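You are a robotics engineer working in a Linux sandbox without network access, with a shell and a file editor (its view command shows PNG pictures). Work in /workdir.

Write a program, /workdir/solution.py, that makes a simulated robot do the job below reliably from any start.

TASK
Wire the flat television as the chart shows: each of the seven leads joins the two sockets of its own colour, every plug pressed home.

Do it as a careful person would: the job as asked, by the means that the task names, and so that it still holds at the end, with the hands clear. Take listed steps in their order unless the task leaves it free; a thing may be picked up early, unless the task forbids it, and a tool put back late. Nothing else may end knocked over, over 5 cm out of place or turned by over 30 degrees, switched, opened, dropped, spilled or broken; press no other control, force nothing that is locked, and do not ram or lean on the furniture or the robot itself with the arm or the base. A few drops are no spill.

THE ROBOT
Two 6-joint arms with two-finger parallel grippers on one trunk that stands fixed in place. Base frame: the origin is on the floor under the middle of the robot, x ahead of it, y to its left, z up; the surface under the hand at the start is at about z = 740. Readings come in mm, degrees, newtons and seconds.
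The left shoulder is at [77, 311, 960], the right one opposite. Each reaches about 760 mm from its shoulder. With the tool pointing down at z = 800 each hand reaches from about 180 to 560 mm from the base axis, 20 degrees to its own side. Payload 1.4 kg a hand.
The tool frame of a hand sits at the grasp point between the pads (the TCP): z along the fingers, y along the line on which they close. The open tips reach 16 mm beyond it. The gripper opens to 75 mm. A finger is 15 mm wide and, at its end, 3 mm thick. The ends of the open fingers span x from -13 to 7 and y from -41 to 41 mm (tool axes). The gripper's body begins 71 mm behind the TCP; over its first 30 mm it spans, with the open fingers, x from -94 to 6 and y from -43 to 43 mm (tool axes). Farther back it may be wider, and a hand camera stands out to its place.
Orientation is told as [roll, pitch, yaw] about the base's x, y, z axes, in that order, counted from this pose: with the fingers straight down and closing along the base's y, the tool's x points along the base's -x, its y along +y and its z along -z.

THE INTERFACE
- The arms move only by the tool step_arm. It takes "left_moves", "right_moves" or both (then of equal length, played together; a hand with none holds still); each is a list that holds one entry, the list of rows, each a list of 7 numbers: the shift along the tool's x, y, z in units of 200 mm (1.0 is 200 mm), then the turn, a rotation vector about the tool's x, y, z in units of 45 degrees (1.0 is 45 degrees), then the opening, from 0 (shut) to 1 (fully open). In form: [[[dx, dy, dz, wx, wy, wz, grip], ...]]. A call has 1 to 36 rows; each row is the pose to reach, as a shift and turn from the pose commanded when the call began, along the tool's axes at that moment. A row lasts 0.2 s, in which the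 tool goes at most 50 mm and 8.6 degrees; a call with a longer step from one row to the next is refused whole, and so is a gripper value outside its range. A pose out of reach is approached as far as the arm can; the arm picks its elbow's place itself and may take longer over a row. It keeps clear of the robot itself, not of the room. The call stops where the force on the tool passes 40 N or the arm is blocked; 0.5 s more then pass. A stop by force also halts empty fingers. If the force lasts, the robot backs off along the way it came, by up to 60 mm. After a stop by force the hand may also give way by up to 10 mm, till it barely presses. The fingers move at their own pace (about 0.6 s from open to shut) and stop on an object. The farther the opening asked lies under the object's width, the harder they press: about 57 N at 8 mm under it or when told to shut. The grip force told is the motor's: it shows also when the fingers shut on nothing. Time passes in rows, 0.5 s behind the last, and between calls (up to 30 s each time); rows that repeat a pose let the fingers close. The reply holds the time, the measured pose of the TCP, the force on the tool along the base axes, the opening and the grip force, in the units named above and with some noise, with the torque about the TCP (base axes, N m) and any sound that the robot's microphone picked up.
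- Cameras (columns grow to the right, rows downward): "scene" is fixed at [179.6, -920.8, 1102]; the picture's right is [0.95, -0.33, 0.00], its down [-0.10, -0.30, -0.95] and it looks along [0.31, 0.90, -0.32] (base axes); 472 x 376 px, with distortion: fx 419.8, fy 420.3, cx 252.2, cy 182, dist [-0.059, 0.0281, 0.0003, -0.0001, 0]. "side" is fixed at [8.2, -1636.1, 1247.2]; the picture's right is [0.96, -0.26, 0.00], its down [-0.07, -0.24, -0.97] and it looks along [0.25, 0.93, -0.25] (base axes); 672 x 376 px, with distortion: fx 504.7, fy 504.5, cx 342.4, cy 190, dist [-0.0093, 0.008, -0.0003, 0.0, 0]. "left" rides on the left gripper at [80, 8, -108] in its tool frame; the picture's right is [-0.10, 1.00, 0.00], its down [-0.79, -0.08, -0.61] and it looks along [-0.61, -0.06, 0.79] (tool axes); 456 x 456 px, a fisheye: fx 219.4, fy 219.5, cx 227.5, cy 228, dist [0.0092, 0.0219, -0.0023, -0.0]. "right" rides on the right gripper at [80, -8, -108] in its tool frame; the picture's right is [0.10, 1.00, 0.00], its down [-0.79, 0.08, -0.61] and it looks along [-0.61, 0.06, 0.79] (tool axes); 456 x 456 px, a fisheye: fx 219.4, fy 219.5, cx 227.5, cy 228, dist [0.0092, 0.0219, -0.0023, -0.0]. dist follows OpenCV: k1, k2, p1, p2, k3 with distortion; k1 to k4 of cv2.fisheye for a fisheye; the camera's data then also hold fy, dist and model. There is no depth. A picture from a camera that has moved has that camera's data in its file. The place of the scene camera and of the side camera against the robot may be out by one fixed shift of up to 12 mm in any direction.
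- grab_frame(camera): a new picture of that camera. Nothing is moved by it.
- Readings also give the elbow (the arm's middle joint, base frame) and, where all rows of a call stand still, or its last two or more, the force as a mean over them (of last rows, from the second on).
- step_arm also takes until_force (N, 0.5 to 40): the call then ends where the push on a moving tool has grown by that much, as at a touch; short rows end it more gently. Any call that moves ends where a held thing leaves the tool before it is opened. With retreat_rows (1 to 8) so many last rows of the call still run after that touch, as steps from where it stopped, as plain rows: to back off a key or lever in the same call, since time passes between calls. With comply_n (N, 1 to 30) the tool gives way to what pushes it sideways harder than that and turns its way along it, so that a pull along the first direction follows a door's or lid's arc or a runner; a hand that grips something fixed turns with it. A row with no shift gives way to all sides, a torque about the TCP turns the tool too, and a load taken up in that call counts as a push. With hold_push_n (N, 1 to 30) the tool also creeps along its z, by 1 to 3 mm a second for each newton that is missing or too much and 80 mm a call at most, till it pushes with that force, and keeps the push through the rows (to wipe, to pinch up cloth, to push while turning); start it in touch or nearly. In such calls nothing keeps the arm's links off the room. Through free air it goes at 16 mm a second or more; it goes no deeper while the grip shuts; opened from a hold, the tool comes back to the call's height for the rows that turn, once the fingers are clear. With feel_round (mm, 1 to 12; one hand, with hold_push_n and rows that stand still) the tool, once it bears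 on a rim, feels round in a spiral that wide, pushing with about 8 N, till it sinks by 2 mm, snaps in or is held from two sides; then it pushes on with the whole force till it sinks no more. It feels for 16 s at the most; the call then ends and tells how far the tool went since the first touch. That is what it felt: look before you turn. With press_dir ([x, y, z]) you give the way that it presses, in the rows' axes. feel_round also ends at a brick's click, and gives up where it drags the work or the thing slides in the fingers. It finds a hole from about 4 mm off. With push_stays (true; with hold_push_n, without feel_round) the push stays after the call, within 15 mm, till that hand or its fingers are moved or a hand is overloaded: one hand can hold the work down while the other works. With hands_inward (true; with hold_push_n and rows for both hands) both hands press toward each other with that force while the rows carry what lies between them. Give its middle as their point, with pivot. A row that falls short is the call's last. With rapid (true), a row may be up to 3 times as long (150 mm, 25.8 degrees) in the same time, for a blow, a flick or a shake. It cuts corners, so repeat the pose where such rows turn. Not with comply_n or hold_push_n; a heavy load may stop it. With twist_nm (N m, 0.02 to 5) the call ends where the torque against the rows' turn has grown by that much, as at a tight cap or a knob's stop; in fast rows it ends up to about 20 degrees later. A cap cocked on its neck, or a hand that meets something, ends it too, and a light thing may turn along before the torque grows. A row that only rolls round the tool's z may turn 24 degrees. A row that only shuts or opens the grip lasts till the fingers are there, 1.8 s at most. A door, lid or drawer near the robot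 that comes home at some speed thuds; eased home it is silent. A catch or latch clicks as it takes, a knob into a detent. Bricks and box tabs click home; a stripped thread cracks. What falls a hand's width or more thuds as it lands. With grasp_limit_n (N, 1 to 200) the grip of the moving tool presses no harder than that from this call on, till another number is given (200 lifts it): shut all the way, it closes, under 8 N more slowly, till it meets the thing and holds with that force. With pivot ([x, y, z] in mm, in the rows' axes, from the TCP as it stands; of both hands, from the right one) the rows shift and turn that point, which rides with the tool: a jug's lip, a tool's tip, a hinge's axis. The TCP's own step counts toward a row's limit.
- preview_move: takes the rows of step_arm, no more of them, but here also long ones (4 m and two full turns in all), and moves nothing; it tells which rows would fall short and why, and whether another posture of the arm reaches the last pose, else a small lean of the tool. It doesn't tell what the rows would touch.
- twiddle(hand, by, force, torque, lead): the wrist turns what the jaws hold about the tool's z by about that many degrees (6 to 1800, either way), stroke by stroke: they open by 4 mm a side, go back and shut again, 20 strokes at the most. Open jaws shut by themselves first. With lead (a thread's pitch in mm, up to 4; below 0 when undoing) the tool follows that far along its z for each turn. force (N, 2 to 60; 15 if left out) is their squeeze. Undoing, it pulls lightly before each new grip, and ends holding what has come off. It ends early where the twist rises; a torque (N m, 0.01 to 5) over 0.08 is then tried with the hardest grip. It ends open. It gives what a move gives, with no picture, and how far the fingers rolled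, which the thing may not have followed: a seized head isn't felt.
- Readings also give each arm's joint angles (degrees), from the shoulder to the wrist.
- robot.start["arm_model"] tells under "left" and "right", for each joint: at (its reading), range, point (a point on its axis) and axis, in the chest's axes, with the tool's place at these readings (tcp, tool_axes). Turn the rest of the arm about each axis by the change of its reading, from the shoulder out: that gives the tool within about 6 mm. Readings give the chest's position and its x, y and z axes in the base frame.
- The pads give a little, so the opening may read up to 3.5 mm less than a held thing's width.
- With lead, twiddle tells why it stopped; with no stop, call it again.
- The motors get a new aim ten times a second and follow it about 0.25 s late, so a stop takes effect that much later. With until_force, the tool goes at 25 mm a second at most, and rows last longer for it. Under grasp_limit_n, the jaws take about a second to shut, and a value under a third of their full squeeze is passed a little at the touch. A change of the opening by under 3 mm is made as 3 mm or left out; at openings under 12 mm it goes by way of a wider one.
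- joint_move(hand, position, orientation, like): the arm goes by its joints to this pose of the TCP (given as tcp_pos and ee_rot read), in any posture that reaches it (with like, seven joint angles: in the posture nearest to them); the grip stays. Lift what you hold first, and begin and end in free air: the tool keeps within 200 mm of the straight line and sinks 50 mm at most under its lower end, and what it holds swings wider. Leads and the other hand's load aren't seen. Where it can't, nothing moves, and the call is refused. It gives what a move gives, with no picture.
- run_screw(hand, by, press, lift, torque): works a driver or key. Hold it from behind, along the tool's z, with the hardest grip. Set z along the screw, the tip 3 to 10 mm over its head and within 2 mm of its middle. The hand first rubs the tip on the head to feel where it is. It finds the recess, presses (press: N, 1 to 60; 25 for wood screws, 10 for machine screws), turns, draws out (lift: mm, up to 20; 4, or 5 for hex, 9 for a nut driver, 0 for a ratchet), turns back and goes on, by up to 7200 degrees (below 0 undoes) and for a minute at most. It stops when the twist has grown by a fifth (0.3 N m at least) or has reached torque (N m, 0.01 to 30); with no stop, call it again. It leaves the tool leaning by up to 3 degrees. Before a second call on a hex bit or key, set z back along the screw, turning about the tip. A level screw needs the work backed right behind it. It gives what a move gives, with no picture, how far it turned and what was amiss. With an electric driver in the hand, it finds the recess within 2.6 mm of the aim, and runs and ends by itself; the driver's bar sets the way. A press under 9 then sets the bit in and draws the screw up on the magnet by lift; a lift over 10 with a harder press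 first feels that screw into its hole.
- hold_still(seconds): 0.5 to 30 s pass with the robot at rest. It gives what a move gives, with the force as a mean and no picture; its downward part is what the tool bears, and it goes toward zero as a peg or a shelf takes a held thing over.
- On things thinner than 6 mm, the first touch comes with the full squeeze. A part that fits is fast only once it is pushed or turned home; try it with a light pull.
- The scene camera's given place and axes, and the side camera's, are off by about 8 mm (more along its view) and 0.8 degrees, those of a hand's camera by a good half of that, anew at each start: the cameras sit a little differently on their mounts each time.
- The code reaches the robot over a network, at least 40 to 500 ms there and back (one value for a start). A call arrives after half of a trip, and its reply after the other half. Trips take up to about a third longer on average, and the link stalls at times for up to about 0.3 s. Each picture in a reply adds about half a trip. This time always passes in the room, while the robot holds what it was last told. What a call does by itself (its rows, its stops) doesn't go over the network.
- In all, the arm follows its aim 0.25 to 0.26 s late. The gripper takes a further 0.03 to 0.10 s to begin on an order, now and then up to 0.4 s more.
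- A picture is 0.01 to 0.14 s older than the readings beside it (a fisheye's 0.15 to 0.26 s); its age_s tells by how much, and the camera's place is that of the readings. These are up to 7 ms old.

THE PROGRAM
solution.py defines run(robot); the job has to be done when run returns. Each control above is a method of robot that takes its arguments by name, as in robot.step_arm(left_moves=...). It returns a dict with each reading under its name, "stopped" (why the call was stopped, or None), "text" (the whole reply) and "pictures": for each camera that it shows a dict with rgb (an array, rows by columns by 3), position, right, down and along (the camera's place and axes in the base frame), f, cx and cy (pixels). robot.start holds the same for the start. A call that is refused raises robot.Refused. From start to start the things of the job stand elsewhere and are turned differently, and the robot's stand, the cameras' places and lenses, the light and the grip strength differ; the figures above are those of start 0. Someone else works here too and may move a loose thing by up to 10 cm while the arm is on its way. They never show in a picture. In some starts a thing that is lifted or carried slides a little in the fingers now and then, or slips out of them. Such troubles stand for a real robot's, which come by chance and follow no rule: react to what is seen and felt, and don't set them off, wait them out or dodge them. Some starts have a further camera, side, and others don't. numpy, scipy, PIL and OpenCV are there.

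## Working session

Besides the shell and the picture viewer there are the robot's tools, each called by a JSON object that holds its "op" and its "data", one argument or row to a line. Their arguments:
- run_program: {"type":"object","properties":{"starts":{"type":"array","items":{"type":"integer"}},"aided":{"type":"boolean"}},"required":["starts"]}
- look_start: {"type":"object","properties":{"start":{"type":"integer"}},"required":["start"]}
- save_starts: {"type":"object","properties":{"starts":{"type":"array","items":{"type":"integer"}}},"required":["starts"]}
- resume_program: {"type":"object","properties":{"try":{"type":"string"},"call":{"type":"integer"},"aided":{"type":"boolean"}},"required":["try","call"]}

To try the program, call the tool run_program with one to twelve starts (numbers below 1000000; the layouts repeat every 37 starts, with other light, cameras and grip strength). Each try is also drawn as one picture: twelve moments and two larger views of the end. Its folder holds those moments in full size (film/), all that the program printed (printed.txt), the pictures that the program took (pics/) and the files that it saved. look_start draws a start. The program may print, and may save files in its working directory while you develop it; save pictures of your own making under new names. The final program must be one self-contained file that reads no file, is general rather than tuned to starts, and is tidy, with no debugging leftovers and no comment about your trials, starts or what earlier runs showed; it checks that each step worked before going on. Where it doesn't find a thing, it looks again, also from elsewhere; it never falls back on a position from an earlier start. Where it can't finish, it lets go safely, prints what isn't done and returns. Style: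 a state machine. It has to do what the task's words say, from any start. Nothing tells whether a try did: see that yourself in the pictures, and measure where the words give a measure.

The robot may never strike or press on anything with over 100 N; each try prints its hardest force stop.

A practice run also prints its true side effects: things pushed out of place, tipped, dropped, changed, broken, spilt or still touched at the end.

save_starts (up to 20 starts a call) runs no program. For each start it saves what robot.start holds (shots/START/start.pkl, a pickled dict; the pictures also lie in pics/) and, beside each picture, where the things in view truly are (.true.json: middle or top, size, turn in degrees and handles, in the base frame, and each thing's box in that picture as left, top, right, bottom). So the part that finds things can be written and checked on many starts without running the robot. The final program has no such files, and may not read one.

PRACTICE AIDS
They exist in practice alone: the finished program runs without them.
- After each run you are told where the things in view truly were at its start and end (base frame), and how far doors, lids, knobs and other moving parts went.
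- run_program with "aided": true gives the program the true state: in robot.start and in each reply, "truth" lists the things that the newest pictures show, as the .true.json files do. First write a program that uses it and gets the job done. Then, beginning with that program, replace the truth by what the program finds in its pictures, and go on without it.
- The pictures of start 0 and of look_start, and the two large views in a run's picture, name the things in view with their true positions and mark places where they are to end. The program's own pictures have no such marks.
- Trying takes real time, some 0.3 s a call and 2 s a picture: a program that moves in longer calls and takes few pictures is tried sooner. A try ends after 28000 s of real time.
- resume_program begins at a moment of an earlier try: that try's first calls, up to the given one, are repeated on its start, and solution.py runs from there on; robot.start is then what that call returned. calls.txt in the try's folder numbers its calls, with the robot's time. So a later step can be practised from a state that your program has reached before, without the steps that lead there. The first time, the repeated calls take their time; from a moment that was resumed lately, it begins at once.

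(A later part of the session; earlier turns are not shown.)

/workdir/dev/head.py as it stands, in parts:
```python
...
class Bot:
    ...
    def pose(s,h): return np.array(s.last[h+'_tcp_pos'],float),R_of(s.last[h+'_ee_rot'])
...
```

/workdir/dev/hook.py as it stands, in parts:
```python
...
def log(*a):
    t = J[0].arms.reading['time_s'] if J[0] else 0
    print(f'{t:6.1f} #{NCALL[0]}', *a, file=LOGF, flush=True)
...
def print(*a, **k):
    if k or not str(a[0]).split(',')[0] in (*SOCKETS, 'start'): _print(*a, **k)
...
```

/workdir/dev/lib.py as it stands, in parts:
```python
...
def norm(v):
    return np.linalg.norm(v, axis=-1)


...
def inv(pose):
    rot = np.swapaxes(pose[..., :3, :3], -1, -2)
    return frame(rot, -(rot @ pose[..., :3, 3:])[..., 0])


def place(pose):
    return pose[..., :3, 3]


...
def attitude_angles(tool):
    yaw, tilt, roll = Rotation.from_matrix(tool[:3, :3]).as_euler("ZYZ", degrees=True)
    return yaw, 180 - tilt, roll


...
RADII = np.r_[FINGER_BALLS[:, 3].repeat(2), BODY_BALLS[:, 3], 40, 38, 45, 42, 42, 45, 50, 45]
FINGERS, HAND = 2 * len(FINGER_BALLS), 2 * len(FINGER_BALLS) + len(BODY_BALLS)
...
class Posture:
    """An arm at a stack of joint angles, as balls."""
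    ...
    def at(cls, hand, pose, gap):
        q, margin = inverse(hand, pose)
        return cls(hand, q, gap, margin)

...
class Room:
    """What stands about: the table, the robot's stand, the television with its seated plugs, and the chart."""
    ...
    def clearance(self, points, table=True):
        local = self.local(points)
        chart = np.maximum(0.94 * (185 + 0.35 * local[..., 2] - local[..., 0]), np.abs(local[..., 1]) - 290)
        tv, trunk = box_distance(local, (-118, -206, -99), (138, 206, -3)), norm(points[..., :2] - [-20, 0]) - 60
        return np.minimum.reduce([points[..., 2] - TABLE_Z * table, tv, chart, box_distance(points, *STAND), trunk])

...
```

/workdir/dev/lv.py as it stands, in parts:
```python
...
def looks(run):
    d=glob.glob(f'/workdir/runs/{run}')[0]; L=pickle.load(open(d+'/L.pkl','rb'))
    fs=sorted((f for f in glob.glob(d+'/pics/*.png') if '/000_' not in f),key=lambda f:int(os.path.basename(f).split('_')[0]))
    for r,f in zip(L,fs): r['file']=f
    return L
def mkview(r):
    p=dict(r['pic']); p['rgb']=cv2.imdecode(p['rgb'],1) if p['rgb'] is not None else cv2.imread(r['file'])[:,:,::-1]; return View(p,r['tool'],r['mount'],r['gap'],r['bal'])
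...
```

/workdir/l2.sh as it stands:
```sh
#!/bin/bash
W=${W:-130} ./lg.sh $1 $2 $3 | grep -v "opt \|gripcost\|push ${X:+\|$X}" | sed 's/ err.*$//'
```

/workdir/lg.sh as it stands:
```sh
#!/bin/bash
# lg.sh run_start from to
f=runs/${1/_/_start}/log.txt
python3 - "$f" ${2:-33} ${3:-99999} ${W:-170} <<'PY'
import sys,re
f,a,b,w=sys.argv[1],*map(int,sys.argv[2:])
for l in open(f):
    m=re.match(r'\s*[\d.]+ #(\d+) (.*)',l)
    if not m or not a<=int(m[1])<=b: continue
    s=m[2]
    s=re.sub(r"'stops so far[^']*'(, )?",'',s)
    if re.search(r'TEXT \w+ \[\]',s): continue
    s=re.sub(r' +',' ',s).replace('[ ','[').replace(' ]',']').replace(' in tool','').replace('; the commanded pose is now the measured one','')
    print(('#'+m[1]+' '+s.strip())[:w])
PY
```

View /workdir/v/a.png

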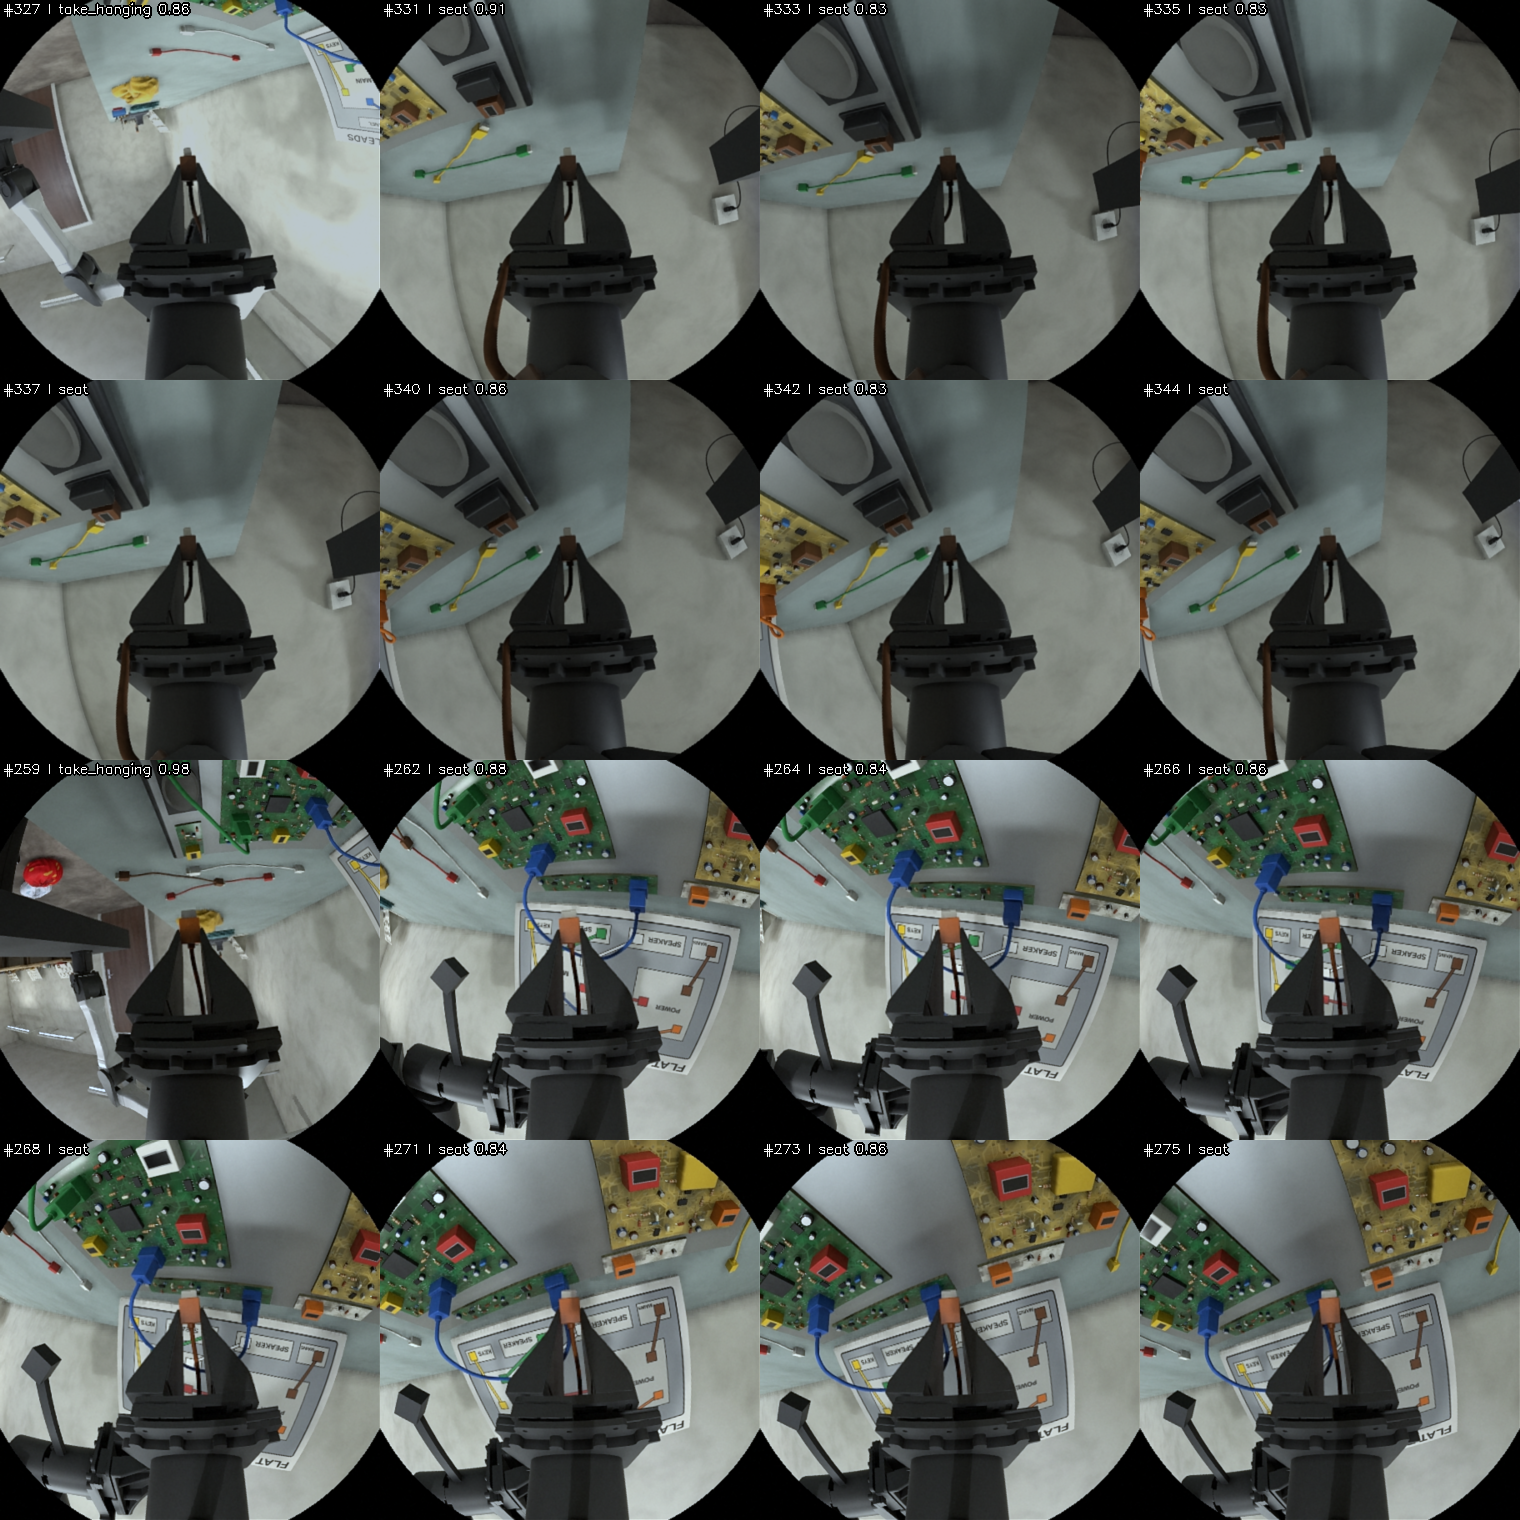

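```bash
cd /workdir && cat > /tmp/t2.py <<'E'
import glob,re,numpy as np
rows=[]
for d in sorted(glob.glob('runs/04[0234]_start*')):
    try: L=open(d+'/log.txt').read().split('\n')
    except: continue
    for i,l in enumerate(L):
        if ' SEAT ' in l and l.count("'n')")+l.count("'w')")==2:
            cost=0; tip=None; res=''; tr=0
            for m in L[i+1:i+400]:
                w=m.split()
                if len(w)<3: continue
                if w[2]=='opt' and w[3]=='6' and tip is None: cost=float(w[4]); pose=m[m.index('['):]
                if w[2]=='opt' and w[3]=='14' and tip is None: tr=float(w[4])
                if w[2]=='tip' and tip is None: tip=np.array(re.findall(r'\[(.*?)\]',m)[0].split(),float)
                if w[2]=='SETBACK': res=m[20:60]
                if w[2] in('RELEASE','RECOVER'): break
            if tip is not None: rows.append((cost,tr,np.linalg.norm(tip[:2]),d[5:],l.split()[1],l[l.index('('):],res))
print(len(rows))
for r in sorted(rows,key=lambda r:-r[2])[:22]: print('%.2f %.2f %.0f'%r[:3],*r[3:])
print()
for r in sorted(rows,key=lambda r:-r[0])[:16]: print('%.2f %.2f %.0f'%r[:3],*r[3:])
E
python /tmp/t2.py
```

```text
244
0.00 0.00 123 044_start8 #259 ('left', ('orange', 1), 0, False) {'right': (-89, 10, 'w'), 'left': (51, 2, 'w')} the hand is held back
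0.00 0.00 88 043_start11 #745 ('left', ('orange', 1), 0, False) {'right': (-90, 9, 'w'), 'left': (51, 1, 'w')} the hand is held back
1.01 0.80 64 044_start23 #327 ('left', ('brown', 1), 90, False) {'right': (-90, 12, 'w'), 'left': (53, 4, 'n')} the hand is held back
1.34 0.62 47 043_start1 #1722 ('left', ('brown', 0), 90, False) {'right': (-90, 13, 'w'), 'left': (52, 3, 'n')}  a move was stopped (out of reach)
0.00 0.00 43 040_start85 #374 ('left', ('orange', 1), 0, False) {'right': (-91, 10, 'w'), 'left': (52, 4, 'w')} 
0.00 0.00 42 044_start25 #287 ('left', ('green', 1), -90, False) {'left': (53, 3, 'n'), 'right': (71, 3, 'n')} the hand is held back
0.00 0.00 39 044_start11 #417 ('left', ('orange', 1), 0, False) {'right': (-90, 11, 'w'), 'left': (52, 3, 'w')} 
0.00 0.00 39 044_start25 #269 ('left', ('green', 0), -90, False) {'left': (53, 3, 'n'), 'right': (71, 3, 'n')} the hand is held back
0.00 0.00 35 040_start45 #279 ('left', ('orange', 1), 0, False) {'right': (-91, 11, 'w'), 'left': (52, 2, 'w')} 
0.00 0.34 34 043_start9 #453 ('left', ('orange', 1), 0, False) {'right': (-91, 10, 'w'), 'left': (52, 3, 'w')} 
1.48 0.00 32 044_start23 #344 ('left', ('brown', 1), 90, False) {'right': (-90, 12, 'w'), 'left': (53, 4, 'n')} the hand is held back
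0.00 0.00 24 044_start8 #276 ('left', ('orange', 1), 0, False) {'right': (-89, 10, 'w'), 'left': (51, 2, 'w')} 
0.00 0.00 20 043_start7 #229 ('left', ('green', 1), -90, False) {'left': (52, 4, 'n'), 'right': (65, 3, 'n')} 
0.00 0.00 17 043_start7 #680 ('right', ('yellow', 1), 90, False) {'left': (-85, 12, 'n'), 'right': (60, 1, 'n')} 
0.00 0.00 16 043_start7 #325 ('left', ('white', 1), -90, False) {'right': (-96, 11, 'n'), 'left': (60, 3, 'n')} 
0.00 0.00 16 043_start7 #470 ('left', ('white', 1), -90, False) {'right': (-90, 12, 'w'), 'left': (59, 2, 'n')} 
0.00 0.00 14 043_start7 #616 ('right', ('blue', 0), 90, False) {'left': (57, 3, 'n'), 'right': (52, 3, 'n')} 
0.00 0.00 14 043_start7 #849 ('left', ('brown', 0), -90, False) {'right': (-82, 12, 'n'), 'left': (53, 2, 'n')} 
1.11 0.00 13 043_start5 #1069 ('left', ('orange', 0), 90, False) {'right': (-91, 11, 'w'), 'left': (48, 4, 'n')} 
0.00 0.00 12 043_start5 #428 ('right', ('white', 1), 90, False) {'right': (60, -2, 'n'), 'left': (52, 4, 'n')} 
0.00 0.00 12 043_start7 #548 ('right', ('red', 0), 90, False) {'right': (55, 2, 'n'), 'left': (53, 3, 'n')} 
0.00 0.00 12 040_start40 #425 ('right', ('blue', 0), 90, False) {'right': (52, 3, 'n'), 'left': (59, 4, 'n')} 

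1.48 0.00 32 044_start23 #344 ('left', ('brown', 1), 90, False) {'right': (-90, 12, 'w'), 'left': (53, 4, 'n')} the hand is held back
1.34 0.62 47 043_start1 #1722 ('left', ('brown', 0), 90, False) {'right': (-90, 13, 'w'), 'left': (52, 3, 'n')}  a move was stopped (out of reach)
1.11 0.00 13 043_start5 #1069 ('left', ('orange', 0), 90, False) {'right': (-91, 11, 'w'), 'left': (48, 4, 'n')} 
1.01 0.80 64 044_start23 #327 ('left', ('brown', 1), 90, False) {'right': (-90, 12, 'w'), 'left': (53, 4, 'n')} the hand is held back
0.39 0.00 3 043_start5 #1301 ('left', ('brown', 0), 0, False) {'right': (-83, 11, 'n'), 'left': (52, 1, 'w')} 
0.38 0.00 4 040_start82 #77 ('left', ('blue', 1), 0, False) {'right': (52, 7, 'w'), 'left': (52, 4, 'w')} 
0.37 0.00 3 044_start8 #77 ('left', ('blue', 1), 0, False) {'right': (52, 6, 'w'), 'left': (53, 3, 'w')} 
0.33 0.00 6 044_start25 #90 ('left', ('blue', 1), 0, False) {'left': (56, 2, 'w'), 'right': (53, 1, 'n')} 
0.32 0.00 4 043_start9 #157 ('left', ('blue', 1), 0, False) {'left': (52, 4, 'w'), 'right': (62, 4, 'n')} 
0.32 0.00 1 044_start25 #1205 ('right', ('brown', 0), 0, False) {'right': (55, 3, 'w'), 'left': (52, 3, 'n')} 
0.00 0.00 1 040_start40 #101 ('right', ('green', 1), 90, False) {'left': (52, 3, 'n'), 'right': (61, 5, 'n')} 
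0.00 0.00 4 040_start40 #212 ('left', ('white', 1), -90, False) {'right': (-90, 11, 'w'), 'left': (52, 2, 'n')} 
0.00 0.00 6 040_start40 #322 ('right', ('red', 0), 90, False) {'right': (52, 4, 'n'), 'left': (59, 3, 'n')} 
0.00 0.00 12 040_start40 #425 ('right', ('blue', 0), 90, False) {'right': (52, 3, 'n'), 'left': (59, 4, 'n')} 
0.00 0.00 6 040_start40 #481 ('right', ('yellow', 1), 90, False) {'left': (-85, 13, 'n'), 'right': (60, 3, 'n')} 
0.00 0.00 3 040_start40 #595 ('left', ('brown', 0), -90, False) {'right': (-84, 11, 'n'), 'left': (53, 3, 'n')} 
```

```bash
cd /workdir && ./l2.sh 044_25 449 742 | cut -c1-120 | grep -v "pick .* [2-9]\.[0-9][0-9] " | head -150; R=228 S=380 N=4 python dev/lv.py 044_25:453-500
```

```text
#449 LAY_DOWN green left ('right', ('green', 1), 90, False) {'right': (53, 2, 'n')}
#452 grip right 26 gap 26.1 z [427.7 -272.4 771.7]
#453 FETCH green left ('right', ('green', 1), 0, False) {}
#455 lead green 0.48 [567.2 -358.7 744.] [441.4 -223.5 744.]
#455 loose green 1.52 [432.2 -285.3 744.] [437.1 -369.1 744.]
#455 pick right 1.50 [431. -268. 756.] -90 False
#458 loose green 1.46 [429.3 -280.5 744.] [436.2 -364.3 744.]
#458 plug r 0.83 [31.6 20.8 60.1] -67 81 d [-0.1 2. -0.3 21.3 1.8 -9.4]
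#458 pick right 1.56 [430. -285. 761.] 65 False
#460 plug r 0.46 [-16.7 -15. 30.6] 62 83 d [-0.8 4.7 -1.1 1.4 -0.3 1.6]
#462 plug r 0.48 [-11.3 -9.5 18.4] 61 89 d [-0.4 5.1 0.7 1.6 1.1 5.4]
#464 plug r 0.72 [-10.8 -2.4 3.3] 66 85 d [-0.3 5.5 1.3 -4. -1.6 -3.4]
#466 plug r 0.65 [-10.5 1. 0.1] 68 84 d [-0.5 5.9 2.1 -2.4 0.1 -0.1]
#468 plug r 0.70 [-14.8 1.8 2.7] 64 82 d [-0.5 1.5 -1. 4.8 -1.2 -2.4]
#470 plug r 0.75 [-14.7 0.3 -0.8] 64 82 d [1. 4.7 -2.5 -0.6 -1.5 0.4]
#470 SETBACK the fingers do not get round the plug
#470 RECOVER green left {}
#471 rise lag [24.4 23.]
#471 FETCH green left ('right', ('green', 1), 0, False) {}
#473 lead green 0.45 [564.8 -356.1 744.] [408.3 -233. 744.]
#473 loose green 1.14 [555.7 -353.3 744.] [482.7 -311.8 744.]
#473 pick right 1.86 [570. -361. 759.] -80 False
#476 loose green 1.4 [556. -349.7 744.] [490.2 -297.4 744.]
#476 plug r 0.81 [15.4 -8.6 64.1] -55 -68 d [-0.2 3.2 -1.3 24.3 -3.5 16.5]
#476 SETBACK the plug is out of reach
#476 RECOVER green left {}
#476 FETCH green left ('right', ('green', 1), 0, False) {}
#478 lead green 0.43 [429. -292.1 744.] [630.3 -339.8 744.]
#478 loose green 1.43 [429.7 -289.2 744.] [429.6 -373.2 744.]
#478 pick right 1.29 [430. -273. 759.] -80 False
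#481 loose green 1.19 [428.9 -285.8 744.] [429.4 -369.8 744.]
#481 plug r 0.72 [24.6 1.2 54.3] -58 75 d [-0. 1.5 -0.3 23.3 3.2 -15.5]
#481 pick right 1.43 [429. -285. 761.] 87 False
#483 plug r 0.71 [-15.2 5.1 33.8] 84 76 d [-1. 3.6 -3.1 2.8 0.7 2.3]
#485 plug r 0.66 [-11. 3.9 18.] 84 75 d [-0.9 4.6 2.7 0.6 -0.1 -1.]
#487 plug r 0.63 [-12.5 1.8 9.2] 84 75 d [-0.7 3.1 2. 0.2 -0.7 -0.4]
#489 plug r 0.61 [-10.1 0.7 6.3] 85 76 d [-1.3 6.2 4.5 -1.8 0. 0.1]
#491 plug r 0.57 [-10.8 0.2 6.4] 86 76 d [-1. 6.2 3.8 -0.4 0.2 -0.1]
#493 plug r 0.62 [-13.6 -0.3 9.8] 84 76 d [-0.1 2.5 1.6 1.4 0.4 0.4]
#493 SETBACK the fingers do not get round the plug
#493 RECOVER green left {}
#494 rise lag [20.5 22.3]
#494 FETCH green left ('right', ('green', 1), 0, False) {}
#496 lead green 0.36 [528.1 -368.7 744.] [401.9 -191.9 744.]
#496 loose green 0.29 [413.6 -67.1 770.5] [421.4 -150.7 770.5]
#498 lead green 0.34 [435.4 -318.7 744.] [656.4 -340.1 744.]
#498 loose green 0.82 [414.8 -61.3 770.5] [418.5 -145.2 770.5]
#498 SETBACK the lead lies out of reach
#498 RECOVER green left {}
#498 FETCH green left ('right', ('green', 1), 0, False) {}
#500 lead green 0.4 [530.9 -162.9 770.5] [386.4 -29.1 770.5]
#500 loose green 0.21 [494.4 -60.8 770.5] [411.4 -74. 770.5]
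#502 lead green 0.38 [508. -33.7 770.5] [528.3 -166. 770.5]
#504 lead green 0.31 [563.6 -40.4 770.5] [434.8 -130.3 770.5]
#504 loose green 0.38 [490.6 -110.4 770.5] [423.6 -161.1 770.5]
#506 lead green 0.34 [521. -363.6 744.] [432.4 -180.3 744.]
#506 loose green 0.43 [498.4 -67.4 770.5] [414.4 -64.5 770.5]
#508 loose green 0.35 [368.1 -46.2 770.5] [446.6 -76. 770.5]
#510 lead green 0.31 [446.4 -319.7 744.] [614.6 -264.8 744.]
#520 SETBACK the lead lies out of reach
#520 RECOVER green left {}
#520 FETCH green left ('right', ('green', 1), 0, False) {}
#522 lead green 0.39 [560.3 -13.6 770.5] [431.9 -131.6 770.5]
#522 loose green 0.53 [433.1 -293.7 744.] [410. -212.9 744.]
#524 lead green 0.36 [563.9 -15.7 770.5] [466. -173. 770.5]
#526 lead green 0.32 [564. -41.6 770.5] [457.4 -159.9 770.5]
#528 lead green 0.33 [436.9 -322.8 744.] [659.1 -352.8 744.]
#528 loose green 0.34 [426.7 -122.4 770.5] [440.5 -205.3 770.5]
#530 loose green 0.44 [439.5 -137.5 770.5] [450.4 -220.8 770.5]
#532 loose green 0.21 [499.1 -16.6 770.5] [415.1 -17.8 770.5]
#534 pick right 0.73 [438. -310. 756.] -90 False
#537 loose green 1.3 [429.9 -289.1 744.] [431.7 -373.1 744.]
#537 plug r 0.72 [16.2 -4.9 46.5] 75 79 d [0.7 5.8 2.3 15.3 2.5 -15.2]
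#537 pick right 0.87 [430. -291. 760.] 87 False
#539 plug r 0.60 [-10.7 -1.1 20.8] 63 84 d [-0.5 7. 1.2 8.9 1.7 8.4]
#541 plug r 0.74 [-14.6 2. 13.6] 56 84 d [-0.3 2.2 -0.2 5.7 0.2 -0.3]
#543 plug r 0.73 [-11.9 2.8 0.1] 62 77 d [-0.2 5. 0.3 -4.6 -2.3 -6.]
#545 plug r 0.63 [-11.7 1.2 -1.2] 64 79 d [0.1 6.2 0.5 -2.6 -0.4 2.2]
#547 plug r 0.63 [-12.9 2.2 -0.7] 64 77 d [-0.6 4.3 0.9 0.4 -0.1 -1.5]
#549 plug r 0.65 [-11.9 2.8 -0.8] 65 79 d [-0.2 5.1 1.9 -1. 0.4 1.3]
#549 SETBACK the fingers do not get round the plug
#549 RECOVER green left {}
#550 rise lag [23.7 23.5]
#550 FETCH green left ('right', ('green', 1), 0, False) {}
#552 lead green 0.32 [557.1 -22.7 770.5] [450.5 -178.8 770.5]
#552 loose green 0.36 [523. -169.7 770.5] [439.3 -176.5 770.5]
#554 lead green 0.32 [435.1 -325.2 744.] [653.6 -326.3 744.]
#554 loose green 0.5 [424.2 -125.4 770.5] [433.1 -208.9 770.5]
#556 loose green 0.24 [420.8 -134.3 770.5] [431.2 -217.7 770.5]
#558 lead green 0.37 [508.8 -33.7 770.5] [458.1 -178.2 770.5]
#560 lead green 0.36 [522.4 -369.5 744.] [404.1 -182.5 744.]
#560 loose green 0.71 [442.3 -143.8 770.5] [523.6 -164.9 770.5]
#560 SETBACK the lead lies out of reach
#560 RECOVER green left {}
#560 FETCH green left ('right', ('green', 1), 0, False) {}
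#562 lead green 0.38 [531.2 -164.8 770.5] [384.1 -30.2 770.5]
#564 lead green 0.38 [530.8 -163. 770.5] [386.1 -29.2 770.5]
#566 lead green 0.34 [427. -319. 744.] [644.1 -326.2 744.]
#566 loose green 0.41 [527.5 -171.1 770.5] [443.5 -173.4 770.5]
#568 loose green 0.51 [560.3 -30.2 770.5] [555.6 -114.1 770.5]
#572 lead green 0.37 [524.7 -371.1 744.] [402.4 -190.8 744.]
#577 plug r 0.24 [-35.8 10.2 65.1] 60 -75 d [-0.6 -7.4 5.2 5.6 -3.6 14.5]
#577 plug r 0.17 [-22.7 11.3 45.8] 50 43 d [-1.7 15.6 9.2 16.8 2.5 -45.7]
#577 plug r 0.26 [-46.7 13. 61.9] -134 8 d [5.5 -8.8 -3.5 -2.9 14.5 -18.2]
#577 plug r 0.21 [-46.2 13.6 70.] 121 -77 d [-3.6 -16. 2. -37.3 38. 48.9]
#577 plug r 0.29 [-29.3 12.4 58.4] -85 78 d [-2.2 1.4 -8.3 26.2 6.5 -21.7]
#577 plug r 0.47 [-42.9 10.8 58.] -84 -6 d [-2.8 -3.8 3.1 49.6 -6.2 -75.6]
#577 plug r 0.47 [-25.7 8.6 37.1] 17 82 d [2.1 18.2 -13.3 3.8 -3.4 -1.9]
#577 plug r 0.26 [-34.7 12.4 47.2] -21 80 d [0.8 5.6 -7.8 18.4 -12.7 71.]
#577 plug r 0.37 [-31.4 10.3 47.1] -5 -9 d [2. 7.8 -7.5 37.8 9.3 24.]
#577 plug r 0.33 [-25. 10. 37.] -75 -3 d [-2.8 14.1 -17.9 17.1 24.5 67.9]
#577 plug r 0.43 [-38.5 10.5 38.] -70 87 d [-6.3 15.3 -7.7 -3.7 -22.4 29.8]
#577 SETBACK the lead is no longer there
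#577 RECOVER green left {}
#577 FETCH green left ('right', ('green', 1), 0, False) {}
#579 lead green 0.39 [531. -163.5 770.5] [511.6 -31.7 770.5]
#579 loose green 0.22 [605.5 -94.8 744.] [632.9 -174.2 744.]
#579 loose green 0.28 [487.4 -143.3 770.5] [476.8 -226.6 770.5]
#581 lead green 0.33 [579.3 -51.5 770.5] [439.6 -140.7 770.5]
#583 loose green 0.4 [478.4 -139.5 770.5] [559.8 -118.6 770.5]
#585 lead green 0.32 [436.3 -323.5 744.] [654.7 -322.8 744.]
#585 loose green 0.38 [425.3 -121.5 770.5] [437.5 -204.6 770.5]
#591 lead green 0.36 [524.2 -371. 744.] [403.6 -190.9 744.]
#602 SETBACK the lead is no longer there
#602 RECOVER green left {}
#602 FETCH green left ('right', ('green', 1), 0, False) {}
#604 lead green 0.42 [531.2 -166.8 770.5] [513.5 -36.8 770.5]
#604 loose green 0.29 [534. -164.2 770.5] [450.1 -167.9 770.5]
#606 lead green 0.36 [530.6 -162.1 770.5] [385.8 -28.7 770.5]
#608 lead green 0.32 [435. -324.2 744.] [656.6 -339.3 744.]
#608 loose green 0.31 [465.4 -54.3 770.5] [438.1 -133.7 770.5]
#610 lead green 0.35 [502.7 -27. 770.5] [430.9 -28. 770.5]
#610 loose green 0.31 [559.6 23.3 770.5] [571.7 106.4 770.5]
#612 loose green 0.26 [423.1 -137. 770.5] [347.8 -99.6 770.5]
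#624 pick right 0.83 [547. -164. 785.] -80 False
#627 plug r 0.30 [29.2 -5.8 71.5] 96 88 d [-0.2 -3.8 -2.4 4.6 0.4 -2.5]
#627 plug r 0.24 [25.6 -5.8 83.6] 80 88 d [-1. -15. -8.1 20. -0.4 -4.5]
#627 plug r 0.26 [18.3 -3.7 90.6] 87 19 d [14.2 -20.6 -8.9 0.4 18.6 -5.6]
#627 plug r 0.09 [23.4 12.1 81.9] -75 12 d [-13.1 -13. 15.6 3.7 -16.1 -20.2]
#627 plug r 0.28 [22. -5.3 77.3] -106 -2 d [7.5 -8.2 7.4 -41.6 4.5 -76.3]
#627 plug r 0.36 [24.1 -5.9 60.4] -53 -89 d [-2.7 8.1 4.7 25.8 -36.2 5.9]
#627 plug r 0.51 [23.9 -6.7 96.6] 26 -83 d [-0.5 -28. 10.8 29.8 0.9 -0.]
#627 plug r 0.39 [25.3 -2.1 69.2] -13 -82 d [3.7 -4.7 -3.5 -8.7 42.1 -85.]
#627 plug r 0.19 [29. 7.7 45.1] -14 21 d [-0.4 25.4 -6. -11.7 -21.8 19.9]
#627 plug r 0.40 [26.2 -2.1 65.7] -14 -82 d [5.6 2.2 -1.4 9.5 -4.4 -32.1]
#627 plug r 0.30 [22.3 -3.1 80.8] -16 -83 d [-2.9 -0.7 15.9 13.6 3.8 32.9]
#627 SETBACK the lead is no longer there
#627 RECOVER green left {}
#627 FETCH green left ('right', ('green', 1), 0, False) {}
#629 lead green 0.3 [579.5 -50.2 770.5] [444.9 -130.5 770.5]
```

View /workdir/v/a.png

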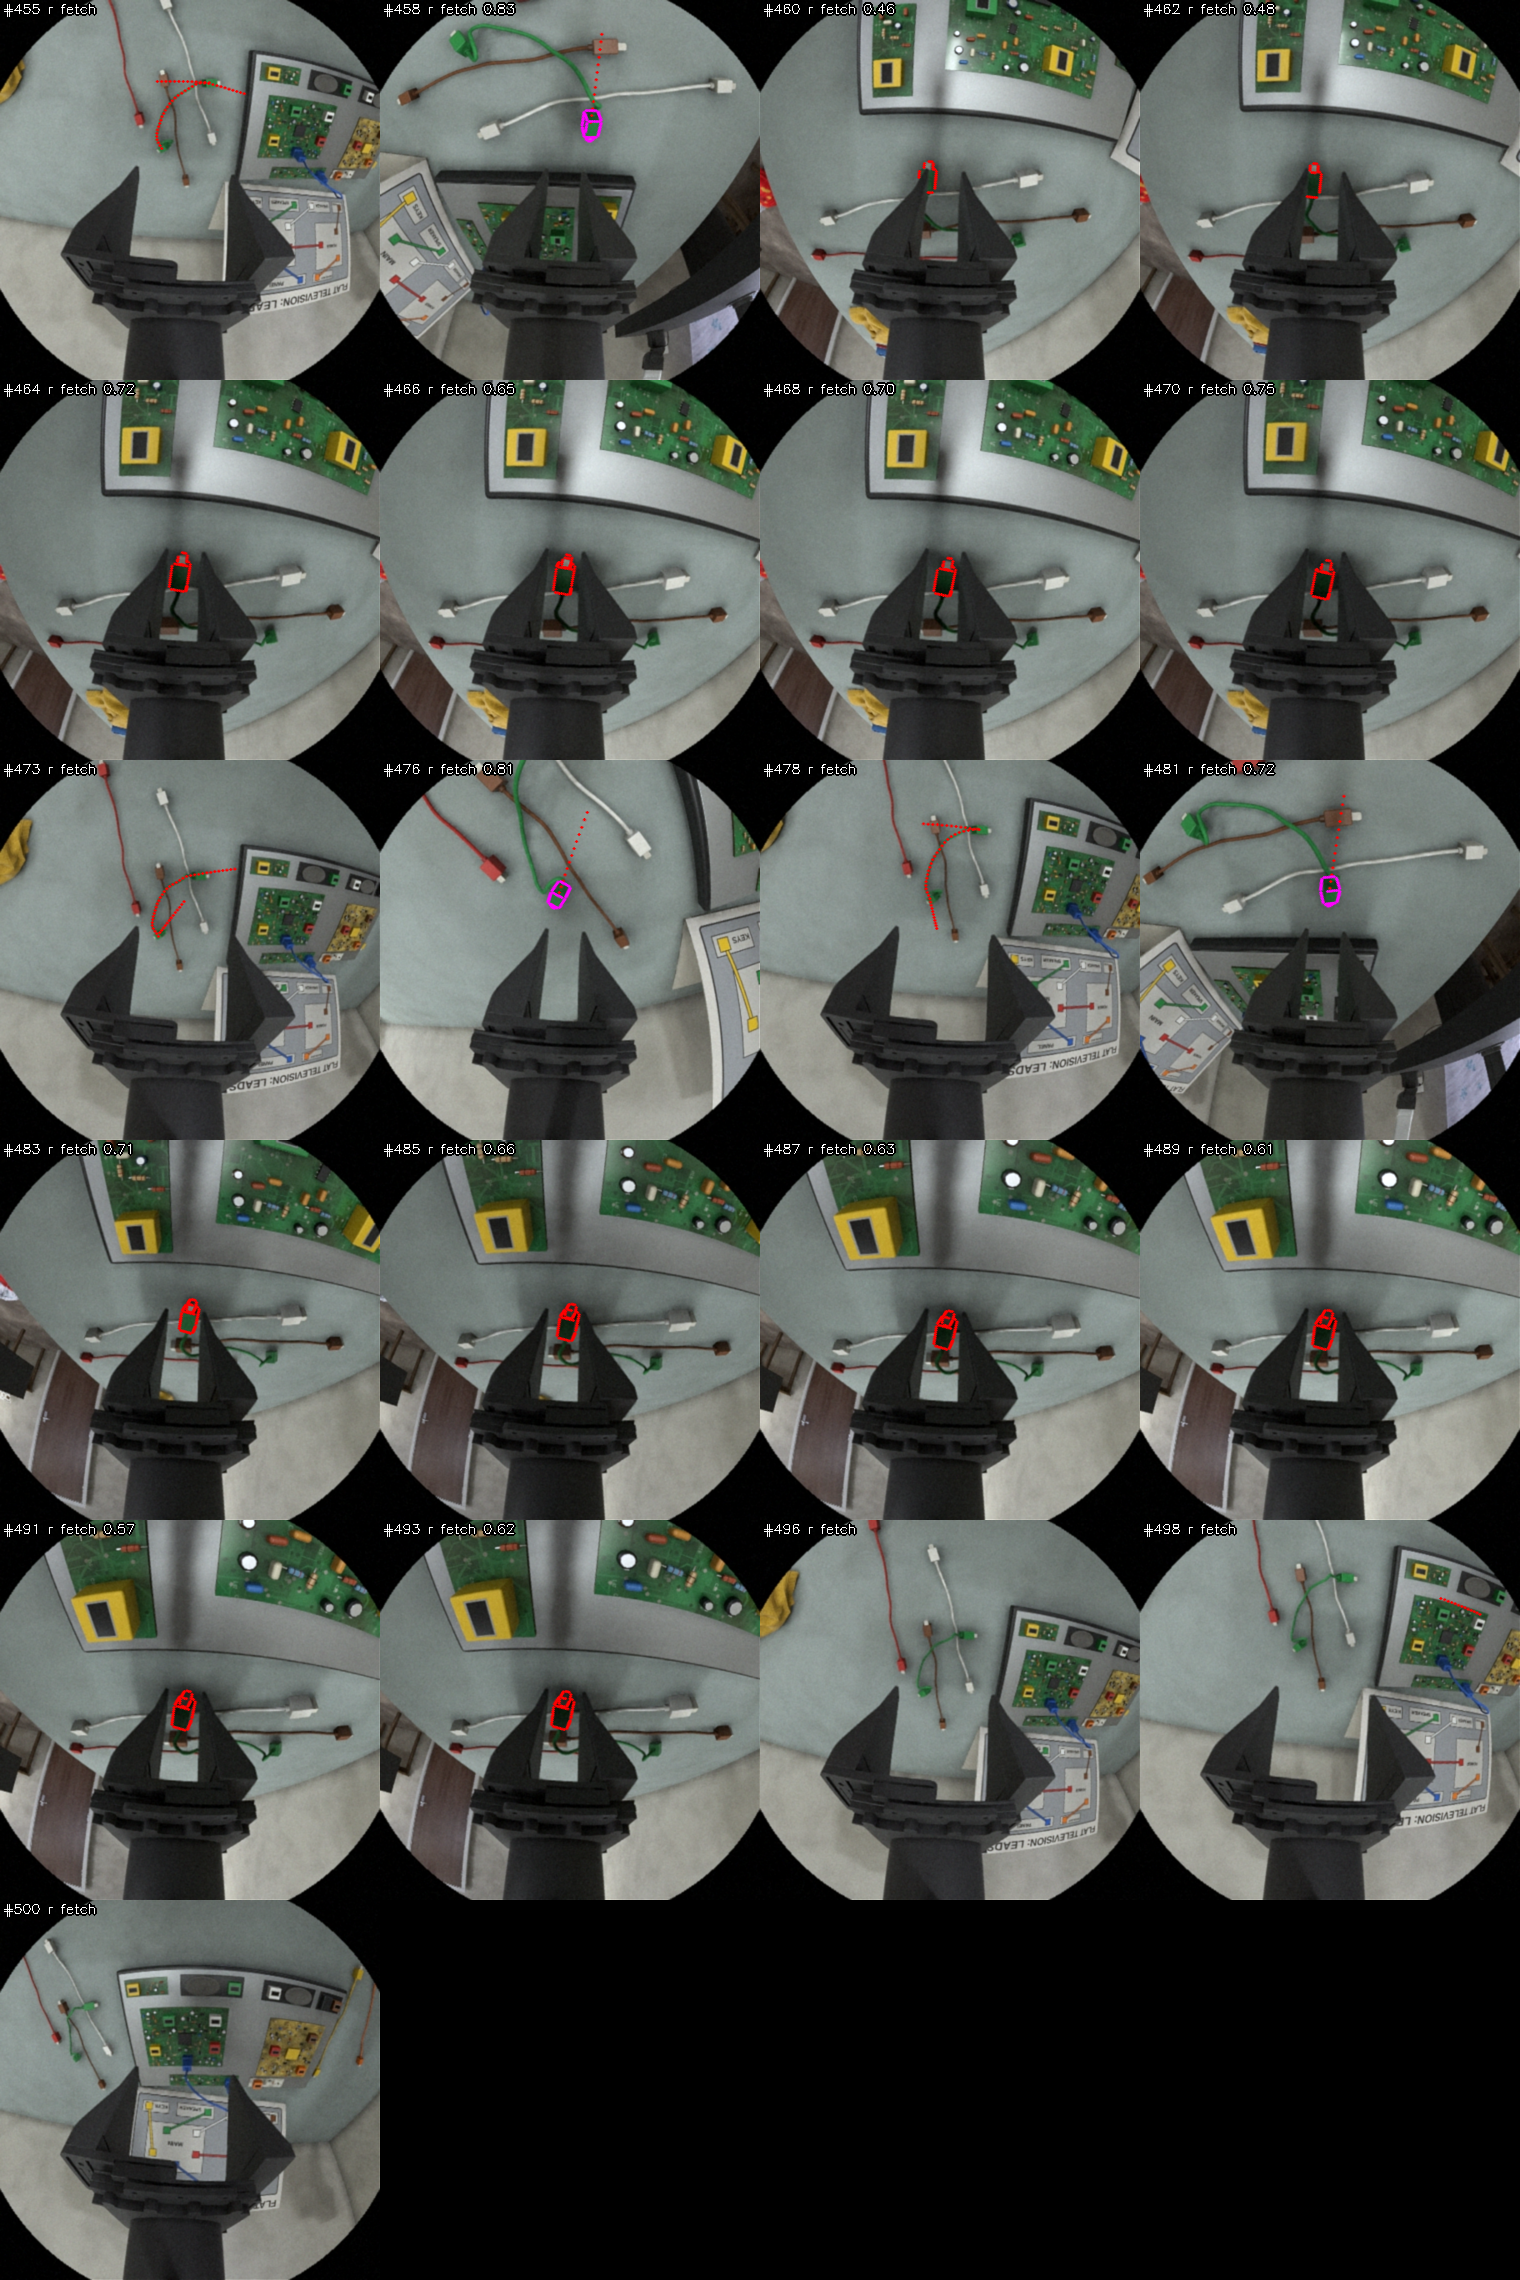

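```bash
cd /workdir && cat > /tmp/t3.py <<'E'
import sys; sys.path.insert(0,'/workdir/dev')
from lv import *
L=looks(sys.argv[1]); lo,hi=map(int,sys.argv[2:4])
for r in L:
    if lo<=r['n']<=hi and r['fits'] and r['fits'][-1][0]=='plug':
        v=mkview(r); _,col,prior,spread,pose,f=r['fits'][-1]
        room=Room(); room.tv=r['tv']; P=Posture.at(r['h'],r['tool'],26)
        cl=room.clearance(P.balls)-RADII
        print(f"#{r['n']} tool {place(r['tool']).round(1)} {np.round(attitude_angles(r['tool']))} q {P.q.round()} prior {place(prior).round(1)} in tool {place(inv(r['tool'])@prior).round(1)} fit {place(pose).round(1)} axis {pose[:3,2].round(2)} clear {cl.min():.0f}@{cl.argmin()} body {cl[FINGERS:].min():.0f}@{cl[FINGERS:].argmin()}")
E
python /tmp/t3.py 044_start25 456 550; ./lg.sh 044_25 458 471 | grep -v "opt \| plug " | cut -c1-200; sed -n 690,749p src/b_see.py
```

```text
#458 tool [ 446.8 -250.1  811.6] [ 48.   2. -45.] q [ 13.  34.  99.  45.  89. -80.] prior [ 429.3 -280.5  748. ] in tool [31.3 20.9 62.1] fit [ 429.4 -280.9  750. ] axis [-0.08  0.93 -0.36] clear 35@2 body 103@3
#460 tool [ 442.7 -265.2  786.9] [ 89.   6. 174.] q [ -4.  38. 101.  41.  84.  81.] prior [ 429.4 -280.8  749.8] in tool [-17.8 -15.   35.4] fit [ 429.3 -280.1  754.7] axis [-0.07  0.92 -0.39] clear 31@1 body 98@4
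#462 tool [ 436.8 -268.9  774.4] [ 87.   4. 170.] q [ -4.  38. 104.  38.  86.  80.] prior [ 429.3 -282.4  750.7] in tool [-14.3  -9.3  22.7] fit [ 428.8 -279.8  755.2] axis [-0.08  0.91 -0.41] clear 19@1 body 90@4
#464 tool [ 429.8 -268.2  759.7] [ 103.    4. -174.] q [ -4.  40. 105.  36.  86.  79.] prior [ 428.9 -282.3  751.2] in tool [-14.5  -2.6   7.6] fit [ 428.7 -278.9  755.7] axis [-0.06  0.94 -0.35] clear 4@0 body 78@5
#466 tool [ 426.4 -267.5  757.4] [ 109.    4. -168.] q [ -3.  40. 105.  36.  86.  79.] prior [ 429.1 -281.8  751.7] in tool [-14.9   1.    4.7] fit [ 428.6 -277.8  756.5] axis [-0.07  0.95 -0.31] clear 1@0 body 76@5
#468 tool [ 425.9 -266.9  757.9] [ 112.    4. -166.] q [ -3.  40. 105.  36.  87.  80.] prior [ 429.1 -280.7  752.5] in tool [-14.4   1.5   4.5] fit [ 429.5 -281.2  754.3] axis [-0.04  0.92 -0.38] clear 2@0 body 75@5
#470 tool [ 426.2 -270.3  755.7] [ 109.    4. -168.] q [ -4.  40. 105.  36.  86.  79.] prior [ 430.  -284.2  750.3] in tool [-14.7   2.1   4.4] fit [ 428.4 -284.9  755.4] axis [-0.01  0.93 -0.37] clear -0@0 body 76@5
#476 tool [ 562.9 -343.3  817. ] [-28.  10.  -1.] q [-6. 64. 44. 64. 94. 21.] prior [ 556.  -349.7  748. ] in tool [14.7 -8.7 67.5] fit [ 554.9 -349.   751.2] axis [ 0.71 -0.57 -0.41] clear 61@0 body 72@12
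#481 tool [ 429.6 -270.3  807. ] [91.  9. -0.] q [  7.  31. 105.  43.  81. -84.] prior [ 428.9 -285.8  748. ] in tool [24.6  1.2 55.9] fit [ 428.9 -286.1  749.5] axis [-0.01  0.92 -0.4 ] clear 47@6 body 105@3
#483 tool [ 423.3 -262.   781.3] [-92.  21.  -5.] q [  9.  35. 105.  44. 110.  96.] prior [ 428.9 -286.5  750.2] in tool [-12.3   5.3  37.7] fit [ 428.9 -287.9  754.9] axis [-0.01  0.9  -0.44] clear 25@0 body 69@10
#485 tool [ 424.9 -272.5  767. ] [-91.  21.  -4.] q [  7.  37. 106.  40. 110.  94.] prior [ 429.5 -293.6  750.9] in tool [-14.2   4.   22.4] fit [ 429.3 -289.   753.9] axis [-0.    0.89 -0.45] clear 10@0 body 55@10
#487 tool [ 427.2 -276.6  756.5] [-90.  20.  -3.] q [  6.  38. 106.  38. 110.  94.] prior [ 429.8 -294.7  750.2] in tool [-14.9   1.9  12.2] fit [ 429.7 -291.5  752.2] axis [ 0.01  0.89 -0.45] clear -0@0 body 45@10
#489 tool [ 428.5 -276.3  756.2] [-89.  20.  -2.] q [  6.  38. 106.  37. 110.  94.] prior [ 429.9 -294.8  750.2] in tool [-15.3   0.6  12.1] fit [ 429.7 -287.9  753.9] axis [ 0.    0.91 -0.42] clear -0@0 body 45@10
#491 tool [ 428.8 -275.6  756.4] [-89.  20.  -2.] q [  6.  38. 106.  37. 110.  94.] prior [ 430.2 -294.   750.2] in tool [-15.1   0.5  12.3] fit [ 429.6 -287.9  754.3] axis [-0.    0.91 -0.42] clear -0@0 body 45@10
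#493 tool [ 429.2 -276.   756.3] [-89.  20.  -2.] q [  6.  38. 106.  37. 110.  93.] prior [ 430.2 -294.7  750.3] in tool [-15.5   0.1  12.2] fit [ 429.7 -292.2  751.8] axis [-0.    0.9  -0.44] clear -0@0 body 45@10
#537 tool [ 438.3 -299.8  800.7] [-49.   1.  22.] q [-6. 36. 99. 44. 91. 65.] prior [ 429.9 -289.1  748. ] in tool [13.9 -4.9 52.4] fit [ 429.1 -286.8  753.8] axis [-0.03  0.96 -0.27] clear 45@1 body 123@5
#539 tool [ 428.5 -275.8  777.4] [ 92.   3. 177.] q [ -4.  36. 106.  38.  87.  81.] prior [ 429.7 -288.5  749.8] in tool [-14.    0.1  26.9] fit [ 428.3 -285.5  756.1] axis [-0.03  0.91 -0.41] clear 22@1 body 94@4
#541 tool [ 425.7 -273.7  768.7] [ 104.    3. -171.] q [ -4.  38. 106.  37.  87.  81.] prior [ 428.6 -288.1  752.1] in tool [-15.4   1.9  15.6] fit [ 428.6 -287.3  754.3] axis [-0.02  0.86 -0.5 ] clear 13@0 body 87@4
#543 tool [ 424.9 -275.8  755.2] [ 115.    3. -159.] q [ -4.  40. 106.  35.  87.  81.] prior [ 429.  -290.1  750.3] in tool [-14.8   3.2   4.1] fit [ 428.5 -287.4  754.4] axis [ 0.01  0.9  -0.43] clear -1@0 body 77@1
#545 tool [ 425.3 -275.9  755.2] [ 111.    3. -163.] q [ -4.  40. 106.  35.  87.  81.] prior [ 428.9 -290.5  750.4] in tool [-15.1   2.6   3.9] fit [ 427.3 -287.4  755.7] axis [ 0.01  0.92 -0.38] clear -1@0 body 77@1
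#547 tool [ 424.3 -275.4  755.4] [ 113.    3. -162.] q [ -4.  40. 107.  35.  87.  81.] prior [ 427.7 -290.6  751.7] in tool [-15.6   2.4   2.8] fit [ 427.4 -288.1  755.3] axis [ 0.01  0.92 -0.39] clear -1@0 body 78@1
#549 tool [ 423.1 -275.8  755.1] [ 112.    3. -163.] q [ -4.  39. 107.  35.  87.  81.] prior [ 427.8 -291.2  751.3] in tool [-15.9   3.5   2.8] fit [ 426.8 -287.5  755.2] axis [-0.    0.93 -0.38] clear -1@0 body 77@1
#458 loose green 1.46 [429.3 -280.5 744.] [436.2 -364.3 744.]
#458 pick right 1.56 [430. -285. 761.] 65 False
#470 SETBACK the fingers do not get round the plug
#470 RECOVER green left {}
#471 rise lag [24.4 23.]
#471 FETCH green left ('right', ('green', 1), 0, False) {}
        best = max(best, (path, score), key=lambda found: found[1])
        likeness = likeness * (near > 20)
    return best


def find_loose_plug(view, colour, allowed, ground, decoys=()):
    """The same for a lead that has curled up or hardly shows on its ground: its plug is sought by its shape."""
    grid, possible = lying_spots(view, allowed, ground, decoys)
    spots = grid[possible & view.sees(view.project(grid)) & (norm(grid - view.eye) < 420)]
    tiles, scan, sketches = (spots[:, :2] // 70) @ [100, 1], PlugScan(view, colour), []
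    for points in (spots[tiles == tile] for tile in np.unique(tiles)):
        middle = points.mean(0)
        slides = np.round(view.project(points) - view.project(middle)).astype(int)
        rots = np.array([turn(Z, yaw) @ turn(Y, 90) @ turn(Z, roll) for yaw in range(0, 360, 12) for roll in (0, 90)])
        scores = np.array([scan.rate(shift(middle) @ rot, slides) for rot in rots])
        which, where = np.unravel_index(scores.argmax(), scores.shape)
        sketches.append((scores.max(), shift(points[where]) @ rots[which]))
    best = None, 0.0
    for _, sketch in sorted(sketches, key=lambda sketch: -sketch[0])[:8]:
        plug, fit = find_plug(view, colour, sketch, (3.5, 3.5, 3.5, 10, 10, 30))
        start = place(at_height(view, plug, sketch[2, 3], 30))
        path = start - 5 * Z - np.outer(np.arange(13) * TRACE_STEP, level(heading(plug[:3, 2])))
        score = 2.5 * (fit - 0.25) * (0.3 + 0.7 * shade_likeness(view, colour, start))
        if score > best[1] and has_colour(view, colour, plug):
            best = path, score
    return best


def lying_plug(path, yaw=0, pitch=0):
    """The pose of the plug at the start of a lead's course, if it lies on a narrow face, turned aside and down."""
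    return shift(path[0] + 4 * Z) @ turn(Z, heading(path[0] - path[4]) + yaw) @ turn(Y, 90 + pitch) @ turn(Z, 90)


def find_lying_plug(view, colour, path):
    """That plug's pose and fit in a picture from close by; a kinked cable may have turned it any way."""
    plug, score = find_plug(view, colour, lying_plug(path), (4, 4, 4, 5, 8, 45))
    for pitch, yaw in product((0, 45), (0, 72, -72, 144, -144)):
        if score < 0.6:
            other, fit = find_plug(view, colour, lying_plug(path, yaw, pitch), (7, 7, 7, 22, 22, 60))
            plug, score = max((plug, score), (other, fit - 0.15), key=lambda found: found[1])
    return plug, score * has_colour(view, colour, plug)


def at_height(view, plug, height, most=4):
    """One picture hardly shows how far off a plug is: the plug moved along the line of sight, towards a height."""
    way = unit(place(plug) - view.eye)
    return shift(way * np.clip(height - plug[2, 3], -most, most) / way[2]) @ plug


def clutter(view, colour, points):
    """How much of other leads lies at each point of the table."""
    uv = view.project(points)
    cues = sample(view.cues, uv)
    others = [i for i, name in enumerate(HUES) if HUES[name] != HUES.get(colour)]
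    white = cues[..., CUES.index("white")]
    white = ramp(white - np.median(white), 0.1, 0.25) * (colour != "white")
    foreign = cues[..., CUES.index(colour)] < 0.5 + (colour == "white")
    return np.maximum(cues[..., others].max(-1) * foreign, white) * view.sees(uv)
```

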